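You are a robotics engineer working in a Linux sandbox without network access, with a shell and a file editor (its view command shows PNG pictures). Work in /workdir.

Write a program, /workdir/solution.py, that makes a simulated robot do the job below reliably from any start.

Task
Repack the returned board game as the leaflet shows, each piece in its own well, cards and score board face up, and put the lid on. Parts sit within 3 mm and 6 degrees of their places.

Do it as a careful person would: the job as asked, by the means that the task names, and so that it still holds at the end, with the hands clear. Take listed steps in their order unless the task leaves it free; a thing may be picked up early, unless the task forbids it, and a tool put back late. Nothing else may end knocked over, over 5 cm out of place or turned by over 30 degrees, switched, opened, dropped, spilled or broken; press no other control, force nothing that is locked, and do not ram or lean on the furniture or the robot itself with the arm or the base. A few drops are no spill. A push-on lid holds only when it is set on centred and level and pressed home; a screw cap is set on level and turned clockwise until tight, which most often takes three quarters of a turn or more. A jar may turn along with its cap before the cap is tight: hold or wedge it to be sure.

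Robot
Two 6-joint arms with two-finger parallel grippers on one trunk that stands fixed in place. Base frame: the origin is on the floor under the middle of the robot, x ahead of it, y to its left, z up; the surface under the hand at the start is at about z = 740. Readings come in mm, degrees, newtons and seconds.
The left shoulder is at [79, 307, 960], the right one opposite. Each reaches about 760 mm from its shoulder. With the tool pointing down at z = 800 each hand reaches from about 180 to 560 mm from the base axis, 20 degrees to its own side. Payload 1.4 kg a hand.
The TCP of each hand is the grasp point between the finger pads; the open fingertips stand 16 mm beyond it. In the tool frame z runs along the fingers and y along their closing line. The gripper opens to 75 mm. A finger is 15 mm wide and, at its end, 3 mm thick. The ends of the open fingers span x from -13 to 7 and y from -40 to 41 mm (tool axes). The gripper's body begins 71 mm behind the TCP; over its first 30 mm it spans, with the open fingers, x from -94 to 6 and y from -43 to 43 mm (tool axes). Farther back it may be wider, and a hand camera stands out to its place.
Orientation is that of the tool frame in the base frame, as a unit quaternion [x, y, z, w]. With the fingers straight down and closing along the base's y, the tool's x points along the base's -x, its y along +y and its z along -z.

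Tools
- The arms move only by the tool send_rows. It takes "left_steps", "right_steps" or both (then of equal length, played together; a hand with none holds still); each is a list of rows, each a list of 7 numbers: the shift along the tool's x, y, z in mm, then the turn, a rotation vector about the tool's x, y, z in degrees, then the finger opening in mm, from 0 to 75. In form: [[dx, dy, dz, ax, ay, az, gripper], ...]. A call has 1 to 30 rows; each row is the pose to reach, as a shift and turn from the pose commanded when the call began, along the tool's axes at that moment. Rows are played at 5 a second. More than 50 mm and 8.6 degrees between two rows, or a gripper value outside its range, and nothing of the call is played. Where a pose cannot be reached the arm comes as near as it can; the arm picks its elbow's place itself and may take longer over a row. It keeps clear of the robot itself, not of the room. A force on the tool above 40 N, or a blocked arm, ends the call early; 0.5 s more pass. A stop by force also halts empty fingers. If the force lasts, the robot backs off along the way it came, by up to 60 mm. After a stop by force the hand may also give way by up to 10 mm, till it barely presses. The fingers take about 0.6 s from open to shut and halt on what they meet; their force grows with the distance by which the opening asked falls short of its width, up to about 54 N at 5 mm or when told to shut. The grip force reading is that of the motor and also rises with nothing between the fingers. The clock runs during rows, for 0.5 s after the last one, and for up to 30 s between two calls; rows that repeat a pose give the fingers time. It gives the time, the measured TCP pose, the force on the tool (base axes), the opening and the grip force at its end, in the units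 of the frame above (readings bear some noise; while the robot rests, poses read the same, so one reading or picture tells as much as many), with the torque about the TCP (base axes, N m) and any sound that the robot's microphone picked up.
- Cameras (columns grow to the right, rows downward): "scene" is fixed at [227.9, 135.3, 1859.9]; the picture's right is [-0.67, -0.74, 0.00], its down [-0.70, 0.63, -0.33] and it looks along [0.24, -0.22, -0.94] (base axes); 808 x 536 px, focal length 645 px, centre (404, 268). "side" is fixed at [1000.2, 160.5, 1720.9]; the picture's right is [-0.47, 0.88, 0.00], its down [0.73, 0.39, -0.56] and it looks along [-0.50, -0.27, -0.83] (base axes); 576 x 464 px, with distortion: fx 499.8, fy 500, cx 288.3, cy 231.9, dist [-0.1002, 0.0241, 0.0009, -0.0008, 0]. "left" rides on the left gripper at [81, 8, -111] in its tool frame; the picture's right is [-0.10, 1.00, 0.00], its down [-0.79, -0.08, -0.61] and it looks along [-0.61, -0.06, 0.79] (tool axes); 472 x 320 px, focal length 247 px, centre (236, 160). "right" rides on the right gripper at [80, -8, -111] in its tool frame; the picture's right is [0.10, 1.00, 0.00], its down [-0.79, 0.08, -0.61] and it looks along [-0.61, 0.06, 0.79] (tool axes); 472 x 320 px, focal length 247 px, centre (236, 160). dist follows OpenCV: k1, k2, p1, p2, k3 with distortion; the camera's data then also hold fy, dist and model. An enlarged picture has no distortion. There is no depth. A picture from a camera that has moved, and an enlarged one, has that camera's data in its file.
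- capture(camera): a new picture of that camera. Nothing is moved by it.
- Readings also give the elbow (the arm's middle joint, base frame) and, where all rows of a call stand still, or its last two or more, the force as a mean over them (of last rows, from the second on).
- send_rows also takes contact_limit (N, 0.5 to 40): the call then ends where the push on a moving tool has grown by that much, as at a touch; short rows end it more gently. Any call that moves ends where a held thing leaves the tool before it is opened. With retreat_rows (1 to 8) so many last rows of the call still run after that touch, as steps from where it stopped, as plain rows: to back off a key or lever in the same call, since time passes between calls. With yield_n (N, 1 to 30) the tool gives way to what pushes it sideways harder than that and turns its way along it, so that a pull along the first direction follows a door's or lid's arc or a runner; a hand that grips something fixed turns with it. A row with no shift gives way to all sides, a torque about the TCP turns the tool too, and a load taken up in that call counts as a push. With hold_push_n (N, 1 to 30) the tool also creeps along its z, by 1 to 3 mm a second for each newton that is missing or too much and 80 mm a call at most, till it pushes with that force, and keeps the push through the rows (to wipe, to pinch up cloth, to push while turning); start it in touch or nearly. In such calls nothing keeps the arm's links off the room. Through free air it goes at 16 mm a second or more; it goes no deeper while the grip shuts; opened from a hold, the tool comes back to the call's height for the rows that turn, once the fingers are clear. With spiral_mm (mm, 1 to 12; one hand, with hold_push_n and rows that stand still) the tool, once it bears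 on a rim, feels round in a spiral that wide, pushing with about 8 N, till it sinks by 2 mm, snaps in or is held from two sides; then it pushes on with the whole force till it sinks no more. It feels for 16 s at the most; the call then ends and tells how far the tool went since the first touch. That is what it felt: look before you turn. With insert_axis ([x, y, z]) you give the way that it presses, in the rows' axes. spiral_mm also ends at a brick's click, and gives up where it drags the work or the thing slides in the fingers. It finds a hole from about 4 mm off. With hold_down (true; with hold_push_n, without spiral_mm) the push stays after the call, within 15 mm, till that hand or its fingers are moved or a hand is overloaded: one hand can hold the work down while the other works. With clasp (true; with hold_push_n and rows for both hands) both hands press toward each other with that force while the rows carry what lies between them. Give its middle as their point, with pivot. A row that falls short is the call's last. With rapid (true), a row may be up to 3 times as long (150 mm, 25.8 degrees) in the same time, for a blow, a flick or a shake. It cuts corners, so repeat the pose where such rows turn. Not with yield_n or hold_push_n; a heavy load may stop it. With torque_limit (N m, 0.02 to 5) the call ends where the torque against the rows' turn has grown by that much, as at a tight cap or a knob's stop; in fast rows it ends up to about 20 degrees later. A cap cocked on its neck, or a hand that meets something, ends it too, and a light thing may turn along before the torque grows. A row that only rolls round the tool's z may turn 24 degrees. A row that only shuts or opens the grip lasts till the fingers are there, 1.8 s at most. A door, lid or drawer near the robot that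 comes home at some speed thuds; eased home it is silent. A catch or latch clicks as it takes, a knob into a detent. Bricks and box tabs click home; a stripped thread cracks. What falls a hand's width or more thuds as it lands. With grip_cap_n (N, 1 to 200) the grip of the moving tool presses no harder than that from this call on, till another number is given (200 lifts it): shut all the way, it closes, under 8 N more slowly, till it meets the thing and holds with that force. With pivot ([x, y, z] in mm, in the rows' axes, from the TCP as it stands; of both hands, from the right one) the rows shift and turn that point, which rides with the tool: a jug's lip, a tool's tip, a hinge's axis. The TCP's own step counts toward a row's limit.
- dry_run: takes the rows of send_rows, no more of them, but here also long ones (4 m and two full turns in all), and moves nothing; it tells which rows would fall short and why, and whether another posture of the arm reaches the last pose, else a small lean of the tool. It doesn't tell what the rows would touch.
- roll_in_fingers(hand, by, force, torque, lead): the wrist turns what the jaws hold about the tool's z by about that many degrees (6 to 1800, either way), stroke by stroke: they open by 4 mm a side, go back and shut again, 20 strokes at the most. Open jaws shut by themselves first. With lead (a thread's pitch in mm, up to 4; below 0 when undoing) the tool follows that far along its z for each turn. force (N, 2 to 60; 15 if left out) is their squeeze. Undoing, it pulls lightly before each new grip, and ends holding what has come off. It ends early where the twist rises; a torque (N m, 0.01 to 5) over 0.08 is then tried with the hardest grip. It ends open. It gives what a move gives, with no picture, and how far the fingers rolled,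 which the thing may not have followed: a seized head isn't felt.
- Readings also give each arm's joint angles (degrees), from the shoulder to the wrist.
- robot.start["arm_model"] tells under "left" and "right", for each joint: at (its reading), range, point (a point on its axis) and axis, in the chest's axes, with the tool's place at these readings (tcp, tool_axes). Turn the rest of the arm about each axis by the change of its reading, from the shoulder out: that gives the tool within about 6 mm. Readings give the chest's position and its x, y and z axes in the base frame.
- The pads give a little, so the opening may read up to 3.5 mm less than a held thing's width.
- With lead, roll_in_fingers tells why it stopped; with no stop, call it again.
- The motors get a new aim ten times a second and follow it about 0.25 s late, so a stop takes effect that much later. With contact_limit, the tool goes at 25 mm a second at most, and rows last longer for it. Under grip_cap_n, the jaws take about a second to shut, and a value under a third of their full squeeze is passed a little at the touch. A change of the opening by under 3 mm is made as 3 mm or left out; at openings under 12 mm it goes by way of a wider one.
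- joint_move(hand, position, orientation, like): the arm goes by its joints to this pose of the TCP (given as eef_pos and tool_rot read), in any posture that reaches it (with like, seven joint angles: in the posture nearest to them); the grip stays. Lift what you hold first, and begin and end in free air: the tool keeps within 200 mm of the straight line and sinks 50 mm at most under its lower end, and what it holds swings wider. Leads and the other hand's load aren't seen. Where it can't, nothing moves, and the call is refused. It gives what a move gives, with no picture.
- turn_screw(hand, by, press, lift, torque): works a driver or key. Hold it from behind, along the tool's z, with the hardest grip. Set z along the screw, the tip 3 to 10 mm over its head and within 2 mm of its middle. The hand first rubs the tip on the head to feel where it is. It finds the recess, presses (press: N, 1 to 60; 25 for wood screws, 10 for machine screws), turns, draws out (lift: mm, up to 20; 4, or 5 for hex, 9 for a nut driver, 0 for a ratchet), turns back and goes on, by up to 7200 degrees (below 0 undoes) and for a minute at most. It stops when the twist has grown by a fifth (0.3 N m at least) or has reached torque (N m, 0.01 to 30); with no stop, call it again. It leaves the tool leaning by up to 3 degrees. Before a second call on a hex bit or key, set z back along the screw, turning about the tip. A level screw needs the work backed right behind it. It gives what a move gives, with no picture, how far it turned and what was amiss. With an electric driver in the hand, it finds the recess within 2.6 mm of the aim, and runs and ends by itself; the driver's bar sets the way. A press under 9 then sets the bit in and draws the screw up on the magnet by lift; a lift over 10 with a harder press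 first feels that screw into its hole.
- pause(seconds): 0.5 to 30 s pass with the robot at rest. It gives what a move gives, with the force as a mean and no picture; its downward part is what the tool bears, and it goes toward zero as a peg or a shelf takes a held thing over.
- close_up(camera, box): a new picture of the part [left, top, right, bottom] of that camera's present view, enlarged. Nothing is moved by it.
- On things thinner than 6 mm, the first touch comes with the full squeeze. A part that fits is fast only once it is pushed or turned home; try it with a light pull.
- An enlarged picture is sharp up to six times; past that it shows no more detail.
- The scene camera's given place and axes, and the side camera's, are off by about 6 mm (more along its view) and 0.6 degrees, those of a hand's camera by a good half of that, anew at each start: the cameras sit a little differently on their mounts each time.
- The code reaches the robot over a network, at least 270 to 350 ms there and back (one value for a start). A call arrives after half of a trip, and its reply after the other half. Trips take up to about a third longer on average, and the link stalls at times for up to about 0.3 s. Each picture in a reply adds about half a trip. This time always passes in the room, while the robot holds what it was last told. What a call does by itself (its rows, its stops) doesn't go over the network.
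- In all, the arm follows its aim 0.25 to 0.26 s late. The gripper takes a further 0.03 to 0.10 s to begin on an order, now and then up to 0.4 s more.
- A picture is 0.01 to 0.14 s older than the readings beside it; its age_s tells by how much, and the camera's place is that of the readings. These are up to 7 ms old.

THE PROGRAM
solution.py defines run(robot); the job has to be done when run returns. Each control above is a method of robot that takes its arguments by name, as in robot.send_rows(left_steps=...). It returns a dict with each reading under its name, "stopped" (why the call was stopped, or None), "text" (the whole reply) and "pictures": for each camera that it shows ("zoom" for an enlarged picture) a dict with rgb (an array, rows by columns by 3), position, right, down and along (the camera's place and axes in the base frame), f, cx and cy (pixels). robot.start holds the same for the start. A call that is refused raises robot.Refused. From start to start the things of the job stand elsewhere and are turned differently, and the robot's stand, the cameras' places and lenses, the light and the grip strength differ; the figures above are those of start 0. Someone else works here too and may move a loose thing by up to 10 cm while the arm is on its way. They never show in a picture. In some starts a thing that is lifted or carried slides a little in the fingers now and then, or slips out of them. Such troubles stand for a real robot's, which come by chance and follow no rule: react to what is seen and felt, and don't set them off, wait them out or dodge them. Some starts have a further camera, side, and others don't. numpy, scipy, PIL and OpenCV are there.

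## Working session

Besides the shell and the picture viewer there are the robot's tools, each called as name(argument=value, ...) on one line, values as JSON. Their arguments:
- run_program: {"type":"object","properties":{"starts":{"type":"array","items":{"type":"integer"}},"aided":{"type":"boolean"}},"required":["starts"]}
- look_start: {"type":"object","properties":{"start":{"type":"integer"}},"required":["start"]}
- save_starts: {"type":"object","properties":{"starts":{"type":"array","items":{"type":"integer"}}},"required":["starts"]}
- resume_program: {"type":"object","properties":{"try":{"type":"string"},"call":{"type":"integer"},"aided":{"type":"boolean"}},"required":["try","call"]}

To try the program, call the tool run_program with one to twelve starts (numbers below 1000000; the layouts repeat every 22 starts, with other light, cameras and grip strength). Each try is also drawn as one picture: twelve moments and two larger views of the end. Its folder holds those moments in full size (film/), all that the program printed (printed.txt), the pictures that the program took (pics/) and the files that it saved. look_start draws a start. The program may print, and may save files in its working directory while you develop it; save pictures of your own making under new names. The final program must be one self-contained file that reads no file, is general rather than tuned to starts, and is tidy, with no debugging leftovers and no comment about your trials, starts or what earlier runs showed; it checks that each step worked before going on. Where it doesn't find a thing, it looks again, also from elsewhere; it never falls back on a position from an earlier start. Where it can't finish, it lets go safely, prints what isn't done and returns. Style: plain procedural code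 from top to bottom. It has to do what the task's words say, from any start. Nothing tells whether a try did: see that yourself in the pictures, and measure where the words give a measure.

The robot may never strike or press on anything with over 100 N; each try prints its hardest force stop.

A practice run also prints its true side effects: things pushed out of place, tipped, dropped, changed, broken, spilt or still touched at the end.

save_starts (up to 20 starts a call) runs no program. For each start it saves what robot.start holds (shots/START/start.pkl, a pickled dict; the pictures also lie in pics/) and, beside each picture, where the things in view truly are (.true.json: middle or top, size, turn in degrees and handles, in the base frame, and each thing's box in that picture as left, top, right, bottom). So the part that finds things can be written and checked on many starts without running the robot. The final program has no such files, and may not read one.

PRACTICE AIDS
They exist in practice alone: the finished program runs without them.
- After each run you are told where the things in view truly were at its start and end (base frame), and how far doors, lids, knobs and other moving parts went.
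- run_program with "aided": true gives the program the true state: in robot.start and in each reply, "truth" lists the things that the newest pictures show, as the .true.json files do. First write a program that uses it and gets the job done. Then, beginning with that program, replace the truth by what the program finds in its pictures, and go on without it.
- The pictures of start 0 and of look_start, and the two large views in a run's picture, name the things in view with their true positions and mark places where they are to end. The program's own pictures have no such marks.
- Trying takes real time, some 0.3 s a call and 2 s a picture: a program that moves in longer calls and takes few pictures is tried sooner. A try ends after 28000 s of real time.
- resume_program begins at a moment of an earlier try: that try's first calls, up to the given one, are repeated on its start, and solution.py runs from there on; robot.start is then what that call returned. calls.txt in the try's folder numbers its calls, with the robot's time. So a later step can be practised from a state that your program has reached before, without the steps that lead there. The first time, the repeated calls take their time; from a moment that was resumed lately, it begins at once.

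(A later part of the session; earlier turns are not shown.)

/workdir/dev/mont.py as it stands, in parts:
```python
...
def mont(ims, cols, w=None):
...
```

View /workdir/v/a.png

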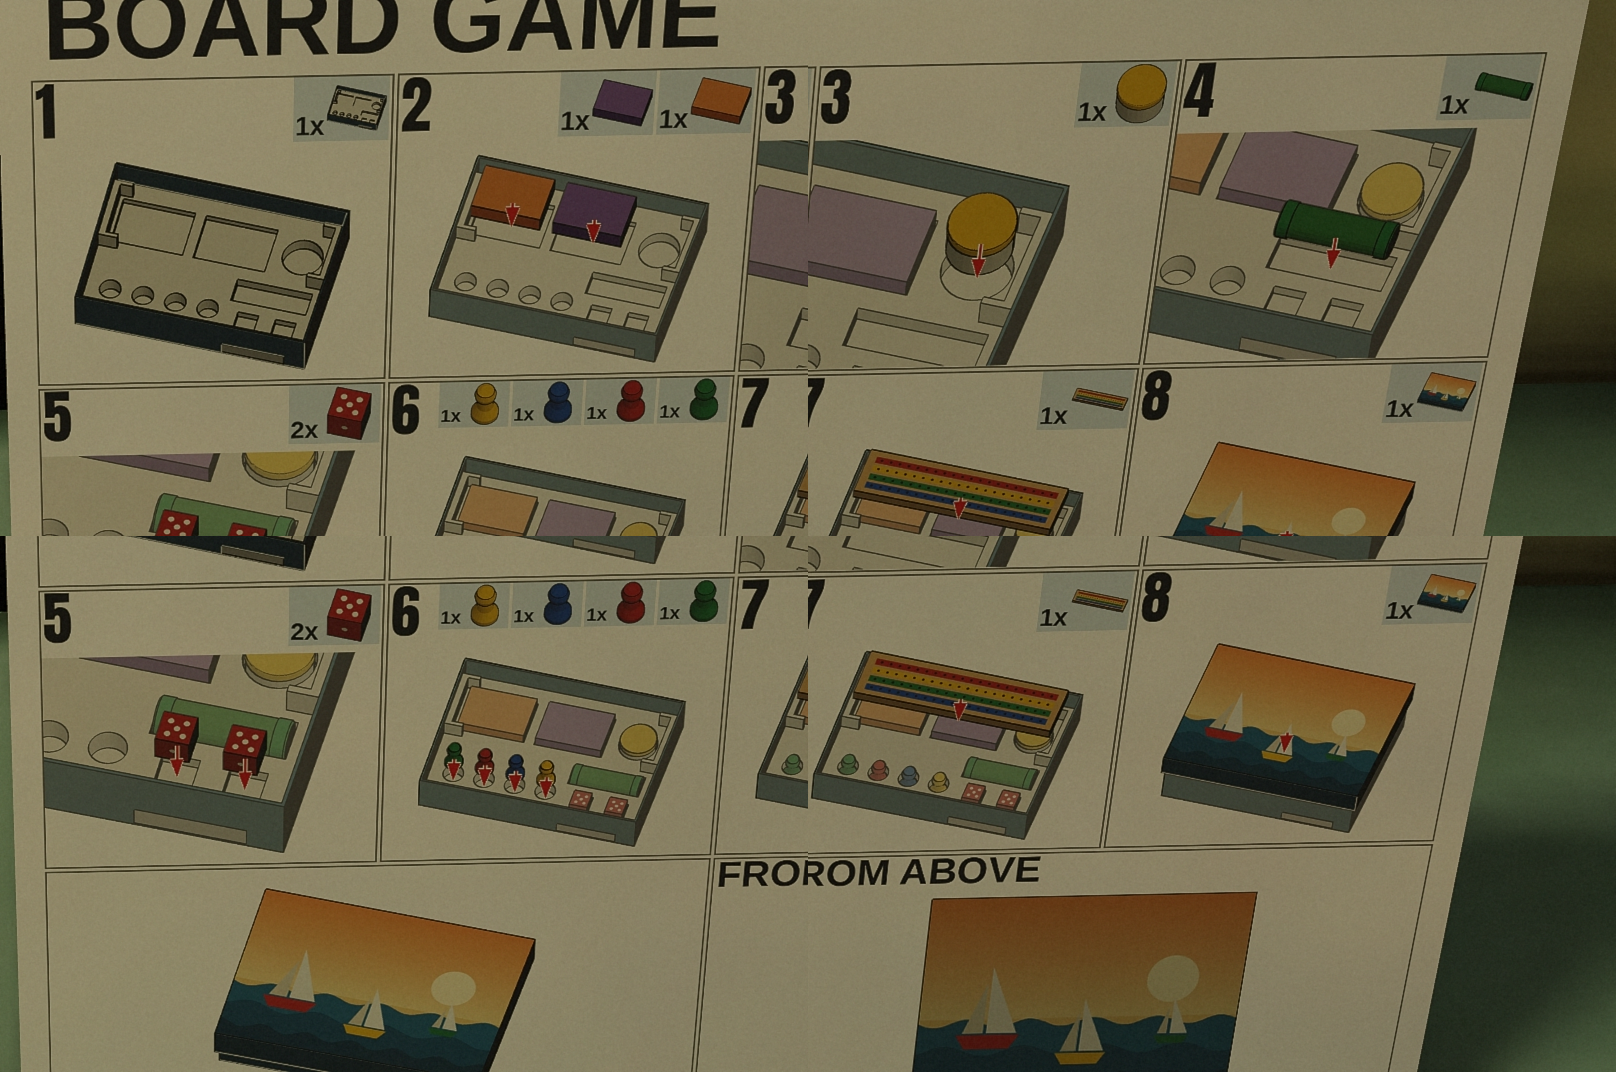

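View /workdir/runs/003_start4/pics/006_zoom.png

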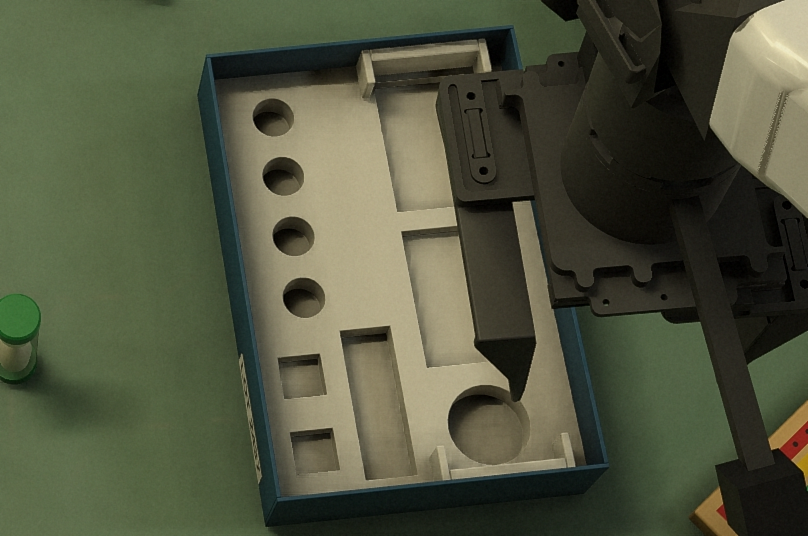

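View /workdir/runs/003_start4/film.png

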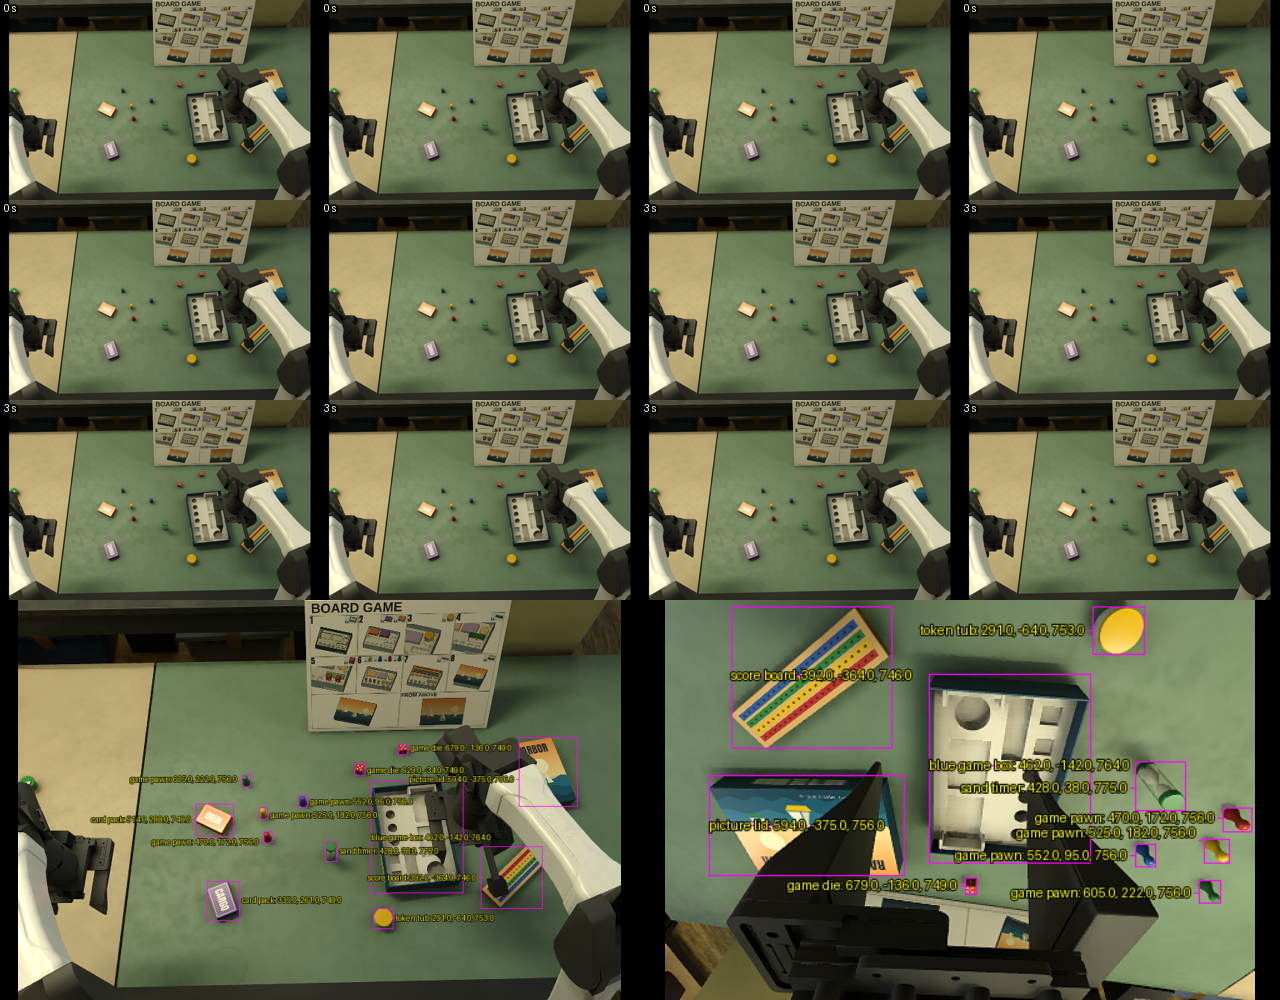

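```bash
cd /workdir; cat > dev/kin0.py <<'E'
import pickle, numpy as np
from scipy.spatial.transform import Rotation as Rot
np.set_printoptions(precision=2,suppress=True,linewidth=160)
def zero_model(m):
    pts=np.array(m['point'],float); ax=np.array(m['axis'],float); at=np.radians(m['at'])
    tcp=np.array(m['tcp'],float); R=np.array(m['tool_axes'],float).T
    ref=np.radians([0,0,0,90,90,90,0])
    for j in range(7):
        if j==2: continue
        Q=Rot.from_rotvec(ax[j]/np.linalg.norm(ax[j])*(ref[j]-at[j])).as_matrix()
        for k in range(j+1,7):
            pts[k]=pts[j]+Q@(pts[k]-pts[j]); ax[k]=Q@ax[k]
        tcp=pts[j]+Q@(tcp-pts[j]); R=Q@R
    return pts,ax,tcp,R
for s in (0,1,7):
    d=pickle.load(open(f'shots/{s}/start.pkl','rb'))
    for h in ('left','right'):
        p,a,t,R=zero_model(d['arm_model'][h]); print(s,h,p.ravel(),t); print(a.ravel(),R.ravel())
        c=d['pictures'][h]; Rt=Rot.from_quat(d[h+'_tool_rot']).as_matrix()
        print('cam',Rt.T@(c['position']-d[h+'_eef_pos']),np.round(Rt.T@c['right'],3).tolist(),np.round(Rt.T@c['along'],3).tolist(),c['f'],c['rgb'].shape, d[h+'_eef_pos'])
fs=[]
for s in range(40):
    d=pickle.load(open(f'shots/{s}/start.pkl','rb')); P=d['pictures']
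    print(s,[ (P[k]['f'],P[k]['rgb'].shape[:2],'dist' in P[k]) for k in ('left','right','scene')], 'side' in P and P['side']['position'], d['left_eef_pos'],d['right_eef_pos']) if s<8 else None
E
python3 dev/kin0.py
cat > solution.py <<'E'
import numpy as np, cv2, time
def run(robot):
    print(robot.start['truth'][:2] if isinstance(robot.start['truth'],list) else robot.start['truth'])
    t=time.time()
    r=robot.send_rows(left_steps=[[0,0,0,0,0,0,75]]*2)
    print(time.time()-t, r['text'], r.keys(), r.get('pictures',{}).keys())
    t=time.time()
    r=robot.send_rows(left_steps=[[-20*i,0,10*i,0,0,0,40] for i in range(1,6)])
    print(time.time()-t, r['text'])
    r=robot.dry_run(left_steps=[[-400,0,100,0,0,0,40]])
    print(r)
    t=time.time()
    r=robot.capture(camera='left')
    print(time.time()-t, r['text'], r.keys())
    t=time.time()
    r=robot.pause(seconds=1)
    print(time.time()-t, r['text'])
    r=robot.joint_move(hand='left',position=[400,200,900],orientation=[0,1,0,0])
    print(time.time()-t, r['text'])
    import os; print(os.getcwd(), os.path.exists('/workdir/dev'), os.cpu_count())
E
```

```text
0 left [ 60.   300.   -40.9   80.02 299.91   0.    80.02 299.91   0.    79.97 299.96 264.   325.04 299.93 324.03 364.48 300.   249.97 324.98 299.97 214.72] [281.02 299.93  83.71]
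[ 0.  0. -1.  0.  1.  0.  0.  0.  0.  0.  1.  0.  0.  1. -0.  1. -0. -0.  0.  0.  1.] [-1.  0. -0.  0.  1. -0.  0. -0. -1.]
cam [  79.81    7.96 -111.01] [-0.096, 0.995, -0.003] [-0.61, -0.057, 0.79] 247.2 (320, 472, 3) [292.0, 411.4, 960.9]
0 right [  60.   -300.    -40.9    80.03 -299.93   -0.     80.03 -299.93   -0.     80.03 -299.96  264.02  324.97 -299.96  324.    364.48 -300.01  250.02  324.99
 -299.97  214.69] [ 280.95 -299.97   83.67]
[ 0.  0.  1. -0.  1.  0.  0.  0.  0. -0.  1.  0. -0.  1. -0. -1. -0.  0. -0. -0. -1.] [-1.  0. -0.  0.  1. -0.  0.  0. -1.]
cam [  79.82   -8.44 -110.09] [0.099, 0.995, -0.003] [-0.61, 0.063, 0.79] 247.2 (320, 472, 3) [342.9, -282.0, 994.2]
1 left [ 60.   300.   -40.9   80.   300.     0.    80.   300.     0.    80.01 299.96 263.98 325.04 300.02 324.02 364.54 299.99 249.98 325.05 299.98 214.71] [281.08 300.    83.7 ]
[ 0.  0. -1.  0.  1.  0.  0.  0.  0.  0.  1.  0.  0.  1.  0.  1.  0.  0.  0. -0.  1.] [-1.  0. -0. -0.  1.  0.  0.  0. -1.]
cam [  80.11    8.75 -110.98] [-0.098, 0.995, -0.0] [-0.608, -0.06, 0.791] 247.2 (320, 472, 3) [301.4, 145.0, 993.7]
1 right [  60.   -300.    -40.9    79.98 -300.      0.     79.98 -300.      0.     80.01 -300.02  263.98  325.03 -299.95  323.94  364.47 -300.03  249.99  325.01
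 -300.02  214.64] [ 281.04 -299.98   83.73]
[ 0.  0.  1.  0.  1.  0.  0.  0.  0.  0.  1.  0.  0.  1.  0. -1.  0.  0. -0. -0. -1.] [-1.  0. -0.  0.  1. -0.  0. -0. -1.]
cam [  79.94   -7.28 -110.22] [0.098, 0.995, -0.002] [-0.609, 0.062, 0.79] 247.2 (320, 472, 3) [307.5, -130.6, 962.9]
7 left [ 60.   300.   -40.9   80.   299.95   0.    80.   299.95   0.    80.03 299.94 264.   325.05 299.97 324.01 364.52 299.91 250.01 325.   299.95 214.7 ] [280.94 300.    83.7 ]
[ 0.  0. -1.  0.  1.  0.  0.  0.  0.  0.  1. -0.  0.  1.  0.  1. -0. -0.  0.  0.  1.] [-1.  0. -0. -0.  1. -0.  0.  0. -1.]
cam [  80.19    8.7  -110.74] [-0.096, 0.995, 0.002] [-0.61, -0.06, 0.79] 247.2 (320, 472, 3) [282.4, 423.7, 959.2]
7 right [  60.   -300.    -40.9    79.96 -300.01   -0.     79.96 -300.01   -0.     79.98 -299.95  264.02  325.03 -299.99  324.02  364.51 -300.01  250.09  325.04
 -300.05  214.72] [ 280.99 -300.06   83.71]
[ 0.  0.  1.  0.  1.  0.  0.  0.  0.  0.  1.  0.  0.  1.  0. -1.  0. -0.  0.  0. -1.] [-1.  0.  0.  0.  1.  0. -0.  0. -1.]
cam [  79.52   -7.32 -110.14] [0.098, 0.995, 0.002] [-0.608, 0.058, 0.791] 247.2 (320, 472, 3) [340.3, -201.0, 962.9]
0 [(247.2, (320, 472), False), (247.2, (320, 472), False), (644.7, (536, 808), False)] [1000.2  160.5 1720.9] [292.0, 411.4, 960.9] [342.9, -282.0, 994.2]
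1 [(247.2, (320, 472), False), (247.2, (320, 472), False), (633.5, (536, 808), False)] [-256.4 1066.2 2162. ] [301.4, 145.0, 993.7] [307.5, -130.6, 962.9]
2 [(247.2, (320, 472), False), (247.2, (320, 472), False), (685.0, (536, 808), False)] [1157.   444.1 1471.4] [242.1, 481.1, 961.8] [315.8, -112.6, 986.9]
3 [(247.2, (320, 472), False), (247.2, (320, 472), False), (736.3, (536, 808), False)] [ -65.5 -504.3 1944.4] [353.9, 177.9, 962.8] [316.6, -107.6, 963.4]
4 [(247.2, (320, 472), False), (247.2, (320, 472), False), (710.7, (536, 808), False)] [1071.1  914.9 1655.1] [272.8, 439.7, 997.0] [351.0, -180.7, 963.1]
5 [(247.2, (320, 472), False), (247.2, (320, 472), False), (686.6, (536, 808), False)] [ 231.  -737.  1460.6] [234.0, 488.5, 962.2] [269.5, -52.2, 1004.8]
6 [(247.2, (320, 472), False), (247.2, (320, 472), False), (517.1, (536, 808), False)] [   42.2 -1092.3  1158.6] [297.6, 395.2, 961.7] [287.5, -271.2, 962.6]
7 [(247.2, (320, 472), False), (247.2, (320, 472), False), (736.3, (536, 808), False)] [ 770.   648.1 1539.7] [282.4, 423.7, 959.2] [340.3, -201.0, 962.9]
```

run_program(starts=[4], aided=true)

```text
start 4: the program ran to its end; ended at 7 s after 6 calls; force stops 0; side effects: none; picture: runs/004_start4/film.png
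truly, at the start (base frame, mm): blue game box middle [462.0, -142.0, 764.0], turned -175.0 degrees; game pawn middle [605.0, 222.0, 756.0], turned -88.0 degrees; game pawn middle [470.0, 172.0, 756.0], turned 140.0 degrees; game pawn middle [552.0, 95.0, 756.0], turned 69.0 degrees; game pawn middle [525.0, 182.0, 756.0], turned 174.0 degrees; game die middle [679.0, -136.0, 749.0], turned -84.0 degrees; game die middle [629.0, -34.0, 749.0], turned 159.0 degrees; sand timer middle [428.0, 38.0, 775.0], turned 66.0 degrees; token tub middle [291.0, -64.0, 753.0], turned 128.0 degrees; card pack middle [514.0, 288.0, 749.0], turned 63.0 degrees; card pack middle [335.0, 261.0, 749.0], turned -159.0 degrees; score board middle [392.0, -364.0, 746.0], turned -50.0 degrees; picture lid middle [594.0, -375.0, 756.0], turned -80.0 degrees
truly, at the end (base frame, mm): blue game box middle [462.0, -142.0, 764.0], turned -175.0 degrees; game pawn middle [605.0, 222.0, 756.0], turned -88.0 degrees; game pawn middle [470.0, 172.0, 756.0], turned 140.0 degrees; game pawn middle [552.0, 95.0, 756.0], turned 69.0 degrees; game pawn middle [525.0, 182.0, 756.0], turned 174.0 degrees; game die middle [679.0, -136.0, 749.0], turned -84.0 degrees; game die middle [629.0, -34.0, 749.0], turned 159.0 degrees; sand timer middle [428.0, 38.0, 775.0], turned 66.0 degrees; token tub middle [291.0, -64.0, 753.0], turned 128.0 degrees; card pack middle [514.0, 288.0, 749.0], turned 63.0 degrees; card pack middle [335.0, 261.0, 749.0], turned -159.0 degrees; score board middle [392.0, -364.0, 746.0], turned -50.0 degrees; picture lid middle [594.0, -375.0, 756.0], turned -80.0 degrees
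sand timer', 'centre': [428.0, 38.0, 775.0], 'size': [22.0, 22.0, 70.0], 'yaw': 66.0, 'tilt': 0, 'foot_top_z': [740.0, 810.0]}, {'name': 'token tub', 'centre': [291.0, -64.0, 753.0], 'size': [36.0, 36.0, 26.0], 'yaw': 128.0, 'tilt': 0, 'foot_top_z': [740.0, 766.0]}, {'name': 'card pack', 'centre': [514.0, 288.0, 749.0], 'size': [66.0, 45.0, 18.0], 'yaw': 63.0, 'tilt': 0, 'foot_top_z': [740.0, 758.0]}, {'name': 'card pack', 'centre': [335.0, 261.0, 749.0], 'size': [66.0, 45.0, 18.0], 'yaw': -159.0, 'tilt': 0, 'foot_top_z': [740.0, 758.0]}, {'name': 'score board', 'centre': [392.0, -364.0, 746.0], 'size': [200.0, 50.0, 12.0], 'yaw': -50.0, 'tilt': 0, 'foot_top_z': [740.0, 752.0]}, {'name': 'picture lid', 'centre': [594.0, -375.0, 756.0], 'size': [226.0, 156.0, 32.0], 'yaw': -80.0, 'tilt': 0, 'foot_top_z': [740.0, 772.0]}], 'pictures': {}}
0.3507530689239502 taken dict_keys(['stopped', 'text', 'taken', 'truth', 'pictures'])
0.3985424041748047 clock: 5.4
left_eef_pos: [371.0, 440.0, 945.8]
left_tool_rot: [-0.002, 1.0, 0.001, -0.006]
left_wrist_force: [-5.8, -2.0, -1.6]
left_mean force: [-6.72, -1.92, -1.6]
left_moment: [-0.03, 0.04, -0.08]
left_gripper_width: 40.0
left_finger_force: 0.0
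left_joint angles: [-21.4, 25.1, 0.0, 81.7, 73.8, 90.3, -21.2]
left_elbow: [182.9, 347.9, 1198.9]
right_eef_pos: [351.0, -180.6, 963.1]
right_tool_rot: [-0.004, 1.0, 0.005, 0.002]
right_wrist_force: [0.0, -0.3, 0.7]
right_mean force: [0.15, -0.05, 0.36]
right_moment: [-0.01, -0.01, 0.01]
right_gripper_width: 75.0
right_finger_force: 0.1
right_joint angles: [19.4, 18.1, 0.0, 87.4, 74.2, 89.5, 19.0]
right_elbow: [155.9, -266.0, 1210.9]
chest position: [-0.1, -0.0, 960.1]
chest axes: [[1.0, 0.0, 0.0], [0.0, 1.0, 0.0], [0.0, 0.0, 1.0]]
0.9136872291564941 clock: 6.8
left_eef_pos: [398.1, 201.7, 902.6]
left_tool_rot: [0.015, 1.0, -0.001, -0.004]
left_wrist_force: [0.7, -0.3, 1.8]
left_moment: [-0.01, 0.07, -0.1]
left_gripper_width: 40.0
left_finger_force: 0.0
left_joint angles: [14.5, 29.2, 0.0, 85.5, 65.6, 89.8, 12.8]
left_elbow: [204.1, 262.7, 1190.1]
right_eef_pos: [351.0, -180.9, 963.1]
right_tool_rot: [-0.004, 1.0, 0.005, 0.002]
right_wrist_force: [0.7, 1.0, 0.5]
right_moment: [-0.02, 0.0, 0.03]
right_gripper_width: 75.0
right_finger_force: 0.1
right_joint angles: [19.4, 18.1, 0.0, 87.4, 74.2, 89.5, 19.0]
right_elbow: [155.9, -266.0, 1210.9]
chest position: [-0.1, -0.0, 960.1]
chest axes: [[1.0, -0.0001, 0.0], [0.0001, 1.0, 0.0], [0.0, 0.0, 1.0]]
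/workdir/runs/004_start4 True 2
```

```bash
cd /workdir; cat runs/$(ls runs | tail -1)/printed.txt | cut -c1-900; ls runs/$(ls runs | tail -1)/pics
```

```text
[{'name': 'blue game box', 'centre': [462.0, -142.0, 764.0], 'size': [220.0, 150.0, 48.0], 'yaw': -175.0, 'tilt': 0, 'foot_top_z': [740.0, 788.0]}, {'name': 'game pawn', 'centre': [605.0, 222.0, 756.0], 'size': [18.0, 18.0, 32.0], 'yaw': -88.0, 'tilt': 0, 'foot_top_z': [740.0, 772.0]}]
0.2667536735534668 clock: 1.1
left_eef_pos: [272.7, 439.7, 997.0]
left_tool_rot: [-0.005, 1.0, 0.003, -0.004]
left_wrist_force: [0.2, -0.8, -0.5]
left_mean force: [0.24, -0.12, -0.36]
left_moment: [0.02, -0.01, 0.01]
left_gripper_width: 75.0
left_finger_force: 0.1
left_joint angles: [-28.4, 4.8, 0.0, 95.8, 79.8, 90.5, -27.7]
left_elbow: [97.0, 320.0, 1223.1]
right_eef_pos: [351.0, -180.6, 963.1]
right_tool_rot: [-0.004, 1.0, 0.005, 0.002]
right_wrist_force: [0.2, 0.7, 0.3]
right_mean force: [0.21, 0.19, 0.31]
right_moment: [0.01, 0.0, 0.02]
right_gripper_width: 75.0
right_finger_force: 0.1
right_joint angles: [19.4, 18.1, 0.0, 87.3, 74.2, 89.5, 19.0]
right_elbow: [155.9, -266.0, 1210.9]
left joints allow a turn about the tool's z of: [90.0, -150.0]
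chest position: [-0.1, -0.0, 960.1]
chest axes: [[1.0, 0.0, 0.0], [0.0, 1.0, 0.0], [0.0, 0.0, 1.0]] dict_keys(['stopped', 'text', 'clock', 'left_eef_pos', 'left_tool_rot', 'left_wrist_force', 'left_mean force', 'left_moment', 'left_gripper_width', 'left_finger_force', 'left_joint angles', 'left_elbow', 'right_eef_pos', 'right_tool_rot', 'right_wrist_force', 'right_mean force', 'right_moment', 'right_gripper_width', 'right_finger_force', 'right_joint angles', 'right_elbow', "left joints allow a turn about the tool's z of", 'chest position', 'chest axes', 'truth', 'pictures']) dict_keys([])
0.4445819854736328 clock: 2.9
left_eef_pos: [370.0, 440.0, 945.7]
left_tool_rot: [0.0, 1.0, 0.001, -0.007]
left_wrist_force: [-5.4, -1.9, -1.5]
left_moment: [-0.03, 0.08, -0.06]
left_gripper_width: 40.0
left_finger_force: 0.0
left_joint angles: [-21.4, 25.1, 0.0, 81.8, 73.8, 90.3, -21.5]
left_elbow: [182.9, 347.9, 1198.9]
right_eef_pos: [351.0, -180.7, 963.1]
right_tool_rot: [-0.004, 1.0, 0.005, 0.002]
right_wrist_force: [-0.6, 0.7, 0.3]
right_moment: [0.03, 0.0, -0.02]
right_gripper_width: 75.0
right_finger_force: 0.0
right_joint angles: [19.4, 18.1, 0.0, 87.3, 74.2, 89.5, 19.0]
right_elbow: [155.9, -266.0, 1210.9]
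left joints allow a turn about the tool's z of: [100.0, -140.0]
chest position: [-0.1, -0.0, 960.1]
chest axes: [[1.0, 0.0, 0.0], [0.0, 1.0, 0.0], [0.0, 0.0, 1.0]]
{'stopped': None, 'text': 'left hand would fall short: row 1 (row 1: joint 4 at its end (1 is at the shoulder); short by 299.0 mm and 0.0 degrees; no clear posture reaches the last pose from here)', 'left hand would fall short': 'row 1 (row 1: joint 4 at its end (1 is at the shoulder); short by 299.0 mm and 0.0 degrees; no clear posture reaches the last pose from here)', 'truth': [{'name': 'blue game box', 'centre': [462.0, -142.0, 764.0], 'size': [220.0, 150.0, 48.0], 'yaw': -175.0, 'tilt': 0, 'foot_top_z': [740.0, 788.0]}, {'name': 'game pawn', 'centre': [605.0, 222.0, 756.0], 'size': [18.0, 18.0, 32.0], 'yaw': -88.0, 'tilt': 0, 'foot_top_z': [740.0, 772.0]}, {'name': 'game pawn', 'centre': [470.0, 172.0, 756.0], 'size': [18.0, 18.0, 32.0], 'yaw': 140.0, 'tilt': 0, 'foot_top_z': [740.0, 772.0]}, {'name': 'game pawn', 'centre': [552.0, 95.0, 756.0], 'size': [18.0, 18.0, 32.0], 'yaw': 69
0.3507530689239502 taken dict_keys(['stopped', 'text', 'taken', 'truth', 'pictures'])
0.3985424041748047 clock: 5.4
left_eef_pos: [371.0, 440.0, 945.8]
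left_tool_rot: [-0.002, 1.0, 0.001, -0.006]
left_wrist_force: [-5.8, -2.0, -1.6]
left_mean force: [-6.72, -1.92, -1.6]
left_moment: [-0.03, 0.04, -0.08]
left_gripper_width: 40.0
left_finger_force: 0.0
left_joint angles: [-21.4, 25.1, 0.0, 81.7, 73.8, 90.3, -21.2]
left_elbow: [182.9, 347.9, 1198.9]
right_eef_pos: [351.0, -180.6, 963.1]
right_tool_rot: [-0.004, 1.0, 0.005, 0.002]
right_wrist_force: [0.0, -0.3, 0.7]
right_mean force: [0.15, -0.05, 0.36]
right_moment: [-0.01, -0.01, 0.01]
right_gripper_width: 75.0
right_finger_force: 0.1
right_joint angles: [19.4, 18.1, 0.0, 87.4, 74.2, 89.5, 19.0]
right_elbow: [155.9, -266.0, 1210.9]
chest position: [-0.1, -0.0, 960.1]
chest axes: [[1.0, 0.0, 0.0], [0.0, 1.0, 0.0], [0.0, 0.0, 1.0]]
0.9136872291564941 clock: 6.8
left_eef_pos: [398.1, 201.7, 902.6]
left_tool_rot: [0.015, 1.0, -0.001, -0.004]
left_wrist_force: [0.7, -0.3, 1.8]
left_moment: [-0.01, 0.07, -0.1]
left_gripper_width: 40.0
left_finger_force: 0.0
left_joint angles: [14.5, 29.2, 0.0, 85.5, 65.6, 89.8, 12.8]
left_elbow: [204.1, 262.7, 1190.1]
right_eef_pos: [351.0, -180.9, 963.1]
right_tool_rot: [-0.004, 1.0, 0.005, 0.002]
right_wrist_force: [0.7, 1.0, 0.5]
right_moment: [-0.02, 0.0, 0.03]
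right_gripper_width: 75.0
right_finger_force: 0.1
right_joint angles: [19.4, 18.1, 0.0, 87.4, 74.2, 89.5, 19.0]
right_elbow: [155.9, -266.0, 1210.9]
chest position: [-0.1, -0.0, 960.1]
chest axes: [[1.0, -0.0001, 0.0], [0.0001, 1.0, 0.0], [0.0, 0.0, 1.0]]
/workdir/runs/004_start4 True 2
000_left.json
000_left.png
000_right.json
000_right.png
000_scene.json
000_scene.png
000_side.json
000_side.png
004_left.json
004_left.png
```

```bash
cd /workdir; cat > dev/base.py <<'E'
import numpy as np, cv2, pickle, time
from scipy.spatial.transform import Rotation as Rot
np.set_printoptions(precision=2,suppress=True,linewidth=170)
SIDE={'left':1.0,'right':-1.0}
def rx(a): c,s=np.cos(a),np.sin(a); return np.array([[1,0,0],[0,c,-s],[0,s,c]])
def ry(a): c,s=np.cos(a),np.sin(a); return np.array([[c,0,s],[0,1,0],[-s,0,c]])
def rz(a): c,s=np.cos(a),np.sin(a); return np.array([[c,-s,0],[s,c,0],[0,0,1]])
def pose(R=np.eye(3),p=(0,0,0)):
    T=np.eye(4); T[:3,:3]=R; T[:3,3]=p; return T
def inv(T): return pose(T[:3,:3].T,-T[:3,:3].T@T[:3,3])
def rv(R): return cv2.Rodrigues(np.ascontiguousarray(R))[0].ravel()
def rm(v): return cv2.Rodrigues(np.asarray(v,float))[0]
DOWN=np.diag([-1.,1,-1])
LO=np.radians([-148,-88,2,-88,2,-118]); HI=np.radians([173,118,175,88,178,118])
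def frames(h,q):
    s=SIDE[h]
    F=[pose(rz(-s*q[0]),(60,300*s,960))]
    F.append(F[-1]@pose(ry(q[1]),(20,0,0)))
    F.append(F[-1]@pose(ry(q[2]-np.pi/2),(0,0,264)))
    F.append(F[-1]@pose(ry(q[3]-np.pi/2),(245,0,60)))
    F.append(F[-1]@pose(rx(s*(q[4]-np.pi/2)),(0,0,-74)))
    F.append(F[-1]@pose(rz(s*q[5]),(0,0,0)))
    F.append(F[-1]@pose(DOWN,(-44,0,-166.3)))
    return F
def fk(h,q): return frames(h,q)[-1]
def ik(h,T):
    s=SIDE[h]; R=T[:3,:3]@DOWN
    w=T[:3,3]-R@np.array([-44,0,-166.3])-np.array([60,300*s,960])
    az=np.arctan2(w[1],w[0])
    M=rz(-az)@R
    b=np.arcsin(np.clip(-M[1,2],-1,1)); a=np.arctan2(M[0,2],M[2,2]); c=np.arctan2(M[1,0],M[1,1])
    r=np.hypot(w[0],w[1])-20+74*np.sin(a); z=w[2]+74*np.cos(a)
    L1,L2=264,np.hypot(245,60); d=np.hypot(r,z)
    ce=(d*d-L1*L1-L2*L2)/(2*L1*L2)
    if abs(ce)>1: return None
    e=np.arccos(ce); q1=np.arctan2(r,z)-np.arctan2(L2*np.sin(e),L1+L2*np.cos(e))
    q2=e+np.arctan2(60,245)
    return np.array([-s*az,q1,q2,a+np.pi-q1-q2,np.pi/2+s*b,s*c])
def reading(r,h): return pose(Rot.from_quat(r[h+'_tool_rot']).as_matrix(),r[h+'_eef_pos'])
def joints(r,h): return np.radians(np.delete(r[h+'_joint angles'],2))
def rows_to(C,Ts,op):
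    out=[]
    for T in Ts:
        D=inv(C)@T; out.append([*map(float,D[:3,3]),*map(float,np.degrees(rv(D[:3,:3]))),float(op)])
    return out
def line(A,B,mm=40,deg=8):
    v=rv(A[:3,:3].T@B[:3,:3]); n=int(max(1,np.ceil(np.linalg.norm(B[:3,3]-A[:3,3])/mm),np.ceil(np.degrees(np.linalg.norm(v))/deg)))
    return [pose(A[:3,:3]@rm(v*i/n),A[:3,3]+(B[:3,3]-A[:3,3])*i/n) for i in range(1,n+1)]
class Rob:
    def __init__(s,robot):
        s.r=robot; s.last=robot.start; s.cmd={h:reading(robot.start,h) for h in SIDE}; s.op={h:75. for h in SIDE}; s.log=[]
    def jm(s,h,T):
        s.last=s.r.joint_move(hand=h,position=T[:3,3].tolist(),orientation=Rot.from_matrix(T[:3,:3]).as_quat().tolist()); s.cmd[h]=T.copy(); return s.last
    def path(s,h,Ts,op=None,**k):
        if op is not None: s.op[h]=op
        for i in range(0,len(Ts),30):
            s.last=s.r.send_rows(**{h+'_steps':rows_to(s.cmd[h],Ts[i:i+30],s.op[h])},**k); s.cmd[h]=Ts[i:i+30][-1].copy()
            if s.last['stopped']: print('stopped',s.last['stopped']); break
        return s.last
    def go(s,h,T,op=None,mm=40,hold=0,**k): return s.path(h,line(s.cmd[h],T,mm)+[T]*hold,op,**k)
    def pic(s,c): return s.r.capture(camera=c)['pictures'][c]
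    def zoom(s,c,b): return s.r.close_up(camera=c,box=[float(x) for x in b])['pictures']['zoom']
def proj(c,P):
    d=np.asarray(P,float)-c['position']; z=d@c['along']
    return np.stack([c['cx']+c['f']*(d@c['right'])/z,c['cy']+c['f']*(d@c['down'])/z],-1)
def park(h): return fk(h,np.radians([-80,-5,100,85,90,0]))
def truth(r,name): return [t for t in r['truth'] if name in t['name']]
E
python3 - <<'E'
import sys; sys.path.insert(0,'/workdir/dev')
from base import *
d=pickle.load(open('/workdir/shots/3/start.pkl','rb'))
for h in SIDE:
    print(np.degrees(ik(h,reading(d,h))),np.degrees(joints(d,h)),fk(h,joints(d,h))[:3,3],d[h+'_eef_pos'],park(h)[:3,3])
    q=np.radians([20,40,70,30,120,50]); print(np.degrees(ik(h,fk(h,q))))
E
cat > solution.py <<'E'
import sys; sys.path.insert(0,'/workdir/dev')
from base import *
def run(robot):
    R=Rob(robot); out={}
    for h in SIDE: R.jm(h,park(h))
    r=robot.capture(camera='scene'); c=r['pictures']['scene']; out['scene']=c; out['truth']=r['truth']
    out['z']=[]
    for t in r['truth']:
        u=proj(c,t['centre']); z=(np.array(t['centre'])-c['position'])@c['along']
        w=max(45,(max(t['size'])*0.62+15)*c['f']/z)
        out['z'].append((t,R.zoom('scene',[u[0]-w*1.5,u[1]-w,u[0]+w*1.5,u[1]+w])))
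    # leaflet
    u=proj(c,[800,-100,900])
    pickle.dump(out,open('data.pkl','wb'))
E
```

```text
[19.94 18.95 86.24 74.44 90.01 19.36] [20.  18.9 86.3 74.4 90.1 19.3] [353.78 177.9  962.82] [353.9, 177.9, 962.8] [  95.13  499.21 1021.11]
[ 20.  40.  70.  30. 120.  50.]
[32.5  18.29 87.02 74.19 89.64 32.04] [32.5 18.3 87.  74.2 89.6 32.1] [ 316.59 -107.44  963.42] [316.6, -107.6, 963.4] [  95.13 -499.21 1021.11]
[ 20.  40.  70.  30. 120.  50.]
```

run_program(starts=[1,2,6], aided=true)

```text
start 1: the program ran to its end; ended at 12 s after 16 calls; force stops 0; side effects: none; picture: runs/005_start1/film.png
truly, at the start (base frame, mm): blue game box middle [589.0, -66.0, 764.0], turned 178.0 degrees; game pawn middle [493.0, 323.0, 756.0], turned -146.0 degrees; game pawn middle [466.0, 66.0, 756.0], turned -167.0 degrees; game pawn middle [551.0, 193.0, 756.0], turned -96.0 degrees; game pawn middle [425.0, 7.0, 756.0], turned 152.0 degrees; game die middle [361.0, -154.0, 749.0], turned -4.0 degrees; game die middle [425.0, -74.0, 749.0], turned -136.0 degrees; sand timer middle [475.0, 167.0, 775.0], turned -161.0 degrees; token tub middle [576.0, 67.0, 753.0], turned 150.0 degrees; card pack middle [542.0, 437.0, 749.0], turned -44.0 degrees; card pack middle [428.0, 227.0, 749.0], turned -173.0 degrees; score board middle [455.0, -330.0, 746.0], turned 73.0 degrees; picture lid middle [681.0, -441.0, 756.0], turned -60.0 degrees
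truly, at the end (base frame, mm): blue game box middle [589.0, -66.0, 764.0], turned 178.0 degrees; game pawn middle [493.0, 323.0, 756.0], turned -146.0 degrees; game pawn middle [466.0, 66.0, 756.0], turned -167.0 degrees; game pawn middle [551.0, 193.0, 756.0], turned -96.0 degrees; game pawn middle [425.0, 7.0, 756.0], turned 152.0 degrees; game die middle [361.0, -154.0, 749.0], turned -4.0 degrees; game die middle [425.0, -74.0, 749.0], turned -136.0 degrees; sand timer middle [475.0, 167.0, 775.0], turned -161.0 degrees; token tub middle [576.0, 67.0, 753.0], turned 150.0 degrees; card pack middle [542.0, 437.0, 749.0], turned -44.0 degrees; card pack middle [428.0, 227.0, 749.0], turned -173.0 degrees; score board middle [455.0, -330.0, 746.0], turned 73.0 degrees; picture lid middle [681.0, -441.0, 756.0], turned -60.0 degrees

start 2: the program ran to its end; ended at 11 s after 16 calls; force stops 0; side effects: none; picture: runs/005_start2/film.png
truly, at the start (base frame, mm): blue game box middle [590.0, -19.0, 764.0], turned 9.0 degrees; game pawn middle [365.0, -33.0, 756.0], turned -90.0 degrees; game pawn middle [364.0, 92.0, 756.0], turned -20.0 degrees; game pawn middle [487.0, 165.0, 756.0], turned -88.0 degrees; game pawn middle [548.0, 345.0, 756.0], turned -122.0 degrees; game die middle [366.0, 153.0, 749.0], turned 139.0 degrees; game die middle [601.0, 190.0, 749.0], turned -24.0 degrees; sand timer middle [640.0, 142.0, 775.0], turned 146.0 degrees; token tub middle [403.0, -158.0, 753.0], turned 50.0 degrees; card pack middle [585.0, 291.0, 749.0], turned -2.0 degrees; card pack middle [283.0, 330.0, 749.0], turned 130.0 degrees; score board middle [360.0, -309.0, 746.0], turned 92.0 degrees; picture lid middle [577.0, -255.0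, 756.0], turned -77.0 degrees
truly, at the end (base frame, mm): blue game box middle [590.0, -19.0, 764.0], turned 9.0 degrees; game pawn middle [365.0, -33.0, 756.0], turned -90.0 degrees; game pawn middle [364.0, 92.0, 756.0], turned -20.0 degrees; game pawn middle [487.0, 165.0, 756.0], turned -88.0 degrees; game pawn middle [548.0, 345.0, 756.0], turned -122.0 degrees; game die middle [366.0, 153.0, 749.0], turned 139.0 degrees; game die middle [601.0, 190.0, 749.0], turned -24.0 degrees; sand timer middle [640.0, 142.0, 775.0], turned 146.0 degrees; token tub middle [403.0, -158.0, 753.0], turned 50.0 degrees; card pack middle [585.0, 291.0, 749.0], turned -2.0 degrees; card pack middle [283.0, 330.0, 749.0], turned 130.0 degrees; score board middle [360.0, -309.0, 746.0], turned 92.0 degrees; picture lid middle [577.0, -255.0, 756.0], turned -77.0 degrees

start 6: the program ran to its end; ended at 11 s after 16 calls; force stops 0; side effects: none; picture: runs/005_start6/film.png
truly, at the start (base frame, mm): blue game box middle [372.0, -287.0, 764.0], turned -81.0 degrees; game pawn middle [362.0, -112.0, 756.0], turned -17.0 degrees; game pawn middle [521.0, 123.0, 756.0], turned 120.0 degrees; game pawn middle [503.0, 59.0, 756.0], turned -139.0 degrees; game pawn middle [691.0, 314.0, 756.0], turned 8.0 degrees; game die middle [452.0, 58.0, 749.0], turned 158.0 degrees; game die middle [414.0, 156.0, 749.0], turned 163.0 degrees; sand timer middle [279.0, 95.0, 775.0], turned 60.0 degrees; token tub middle [653.0, -84.0, 753.0], turned 166.0 degrees; card pack middle [540.0, -44.0, 749.0], turned 20.0 degrees; card pack middle [662.0, 228.0, 749.0], turned 80.0 degrees; score board middle [473.0, -489.0, 746.0], turned 175.0 degrees; picture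 lid middle [716.0, -501.0, 756.0], turned 61.0 degrees
truly, at the end (base frame, mm): blue game box middle [372.0, -287.0, 764.0], turned -81.0 degrees; game pawn middle [362.0, -112.0, 756.0], turned -17.0 degrees; game pawn middle [521.0, 123.0, 756.0], turned 120.0 degrees; game pawn middle [503.0, 59.0, 756.0], turned -139.0 degrees; game pawn middle [691.0, 314.0, 756.0], turned 8.0 degrees; game die middle [452.0, 58.0, 749.0], turned 158.0 degrees; game die middle [414.0, 156.0, 749.0], turned 163.0 degrees; sand timer middle [279.0, 95.0, 775.0], turned 60.0 degrees; token tub middle [653.0, -84.0, 753.0], turned 166.0 degrees; card pack middle [540.0, -44.0, 749.0], turned 20.0 degrees; card pack middle [662.0, 228.0, 749.0], turned 80.0 degrees; score board middle [473.0, -489.0, 746.0], turned 175.0 degrees; picture lid middle [716.0, -501.0, 756.0], turned 61.0 degrees
```

```bash
cd /workdir; python3 - <<'E'
import sys; sys.path.insert(0,'/workdir/dev')
from base import *; from mont import mont
D={s:pickle.load(open(f'runs/005_start{s}/data.pkl','rb')) for s in (1,2,6)}
ims=[D[s]['z'][0][1]['rgb'][...,::-1] for s in D]+[D[2]['scene']['rgb'][...,::-1]]
cv2.imwrite('v/a.png',mont(ims,2))
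ims=[z['rgb'][118:418,254:554,::-1] for t,z in D[2]['z'][1:11]]+[cv2.resize(z['rgb'][:,136:672,::-1],(300,300),interpolation=cv2.INTER_AREA) for t,z in D[2]['z'][11:]]
cv2.imwrite('v/b.png',mont(ims,4))
E
```

```text
(no output)
```

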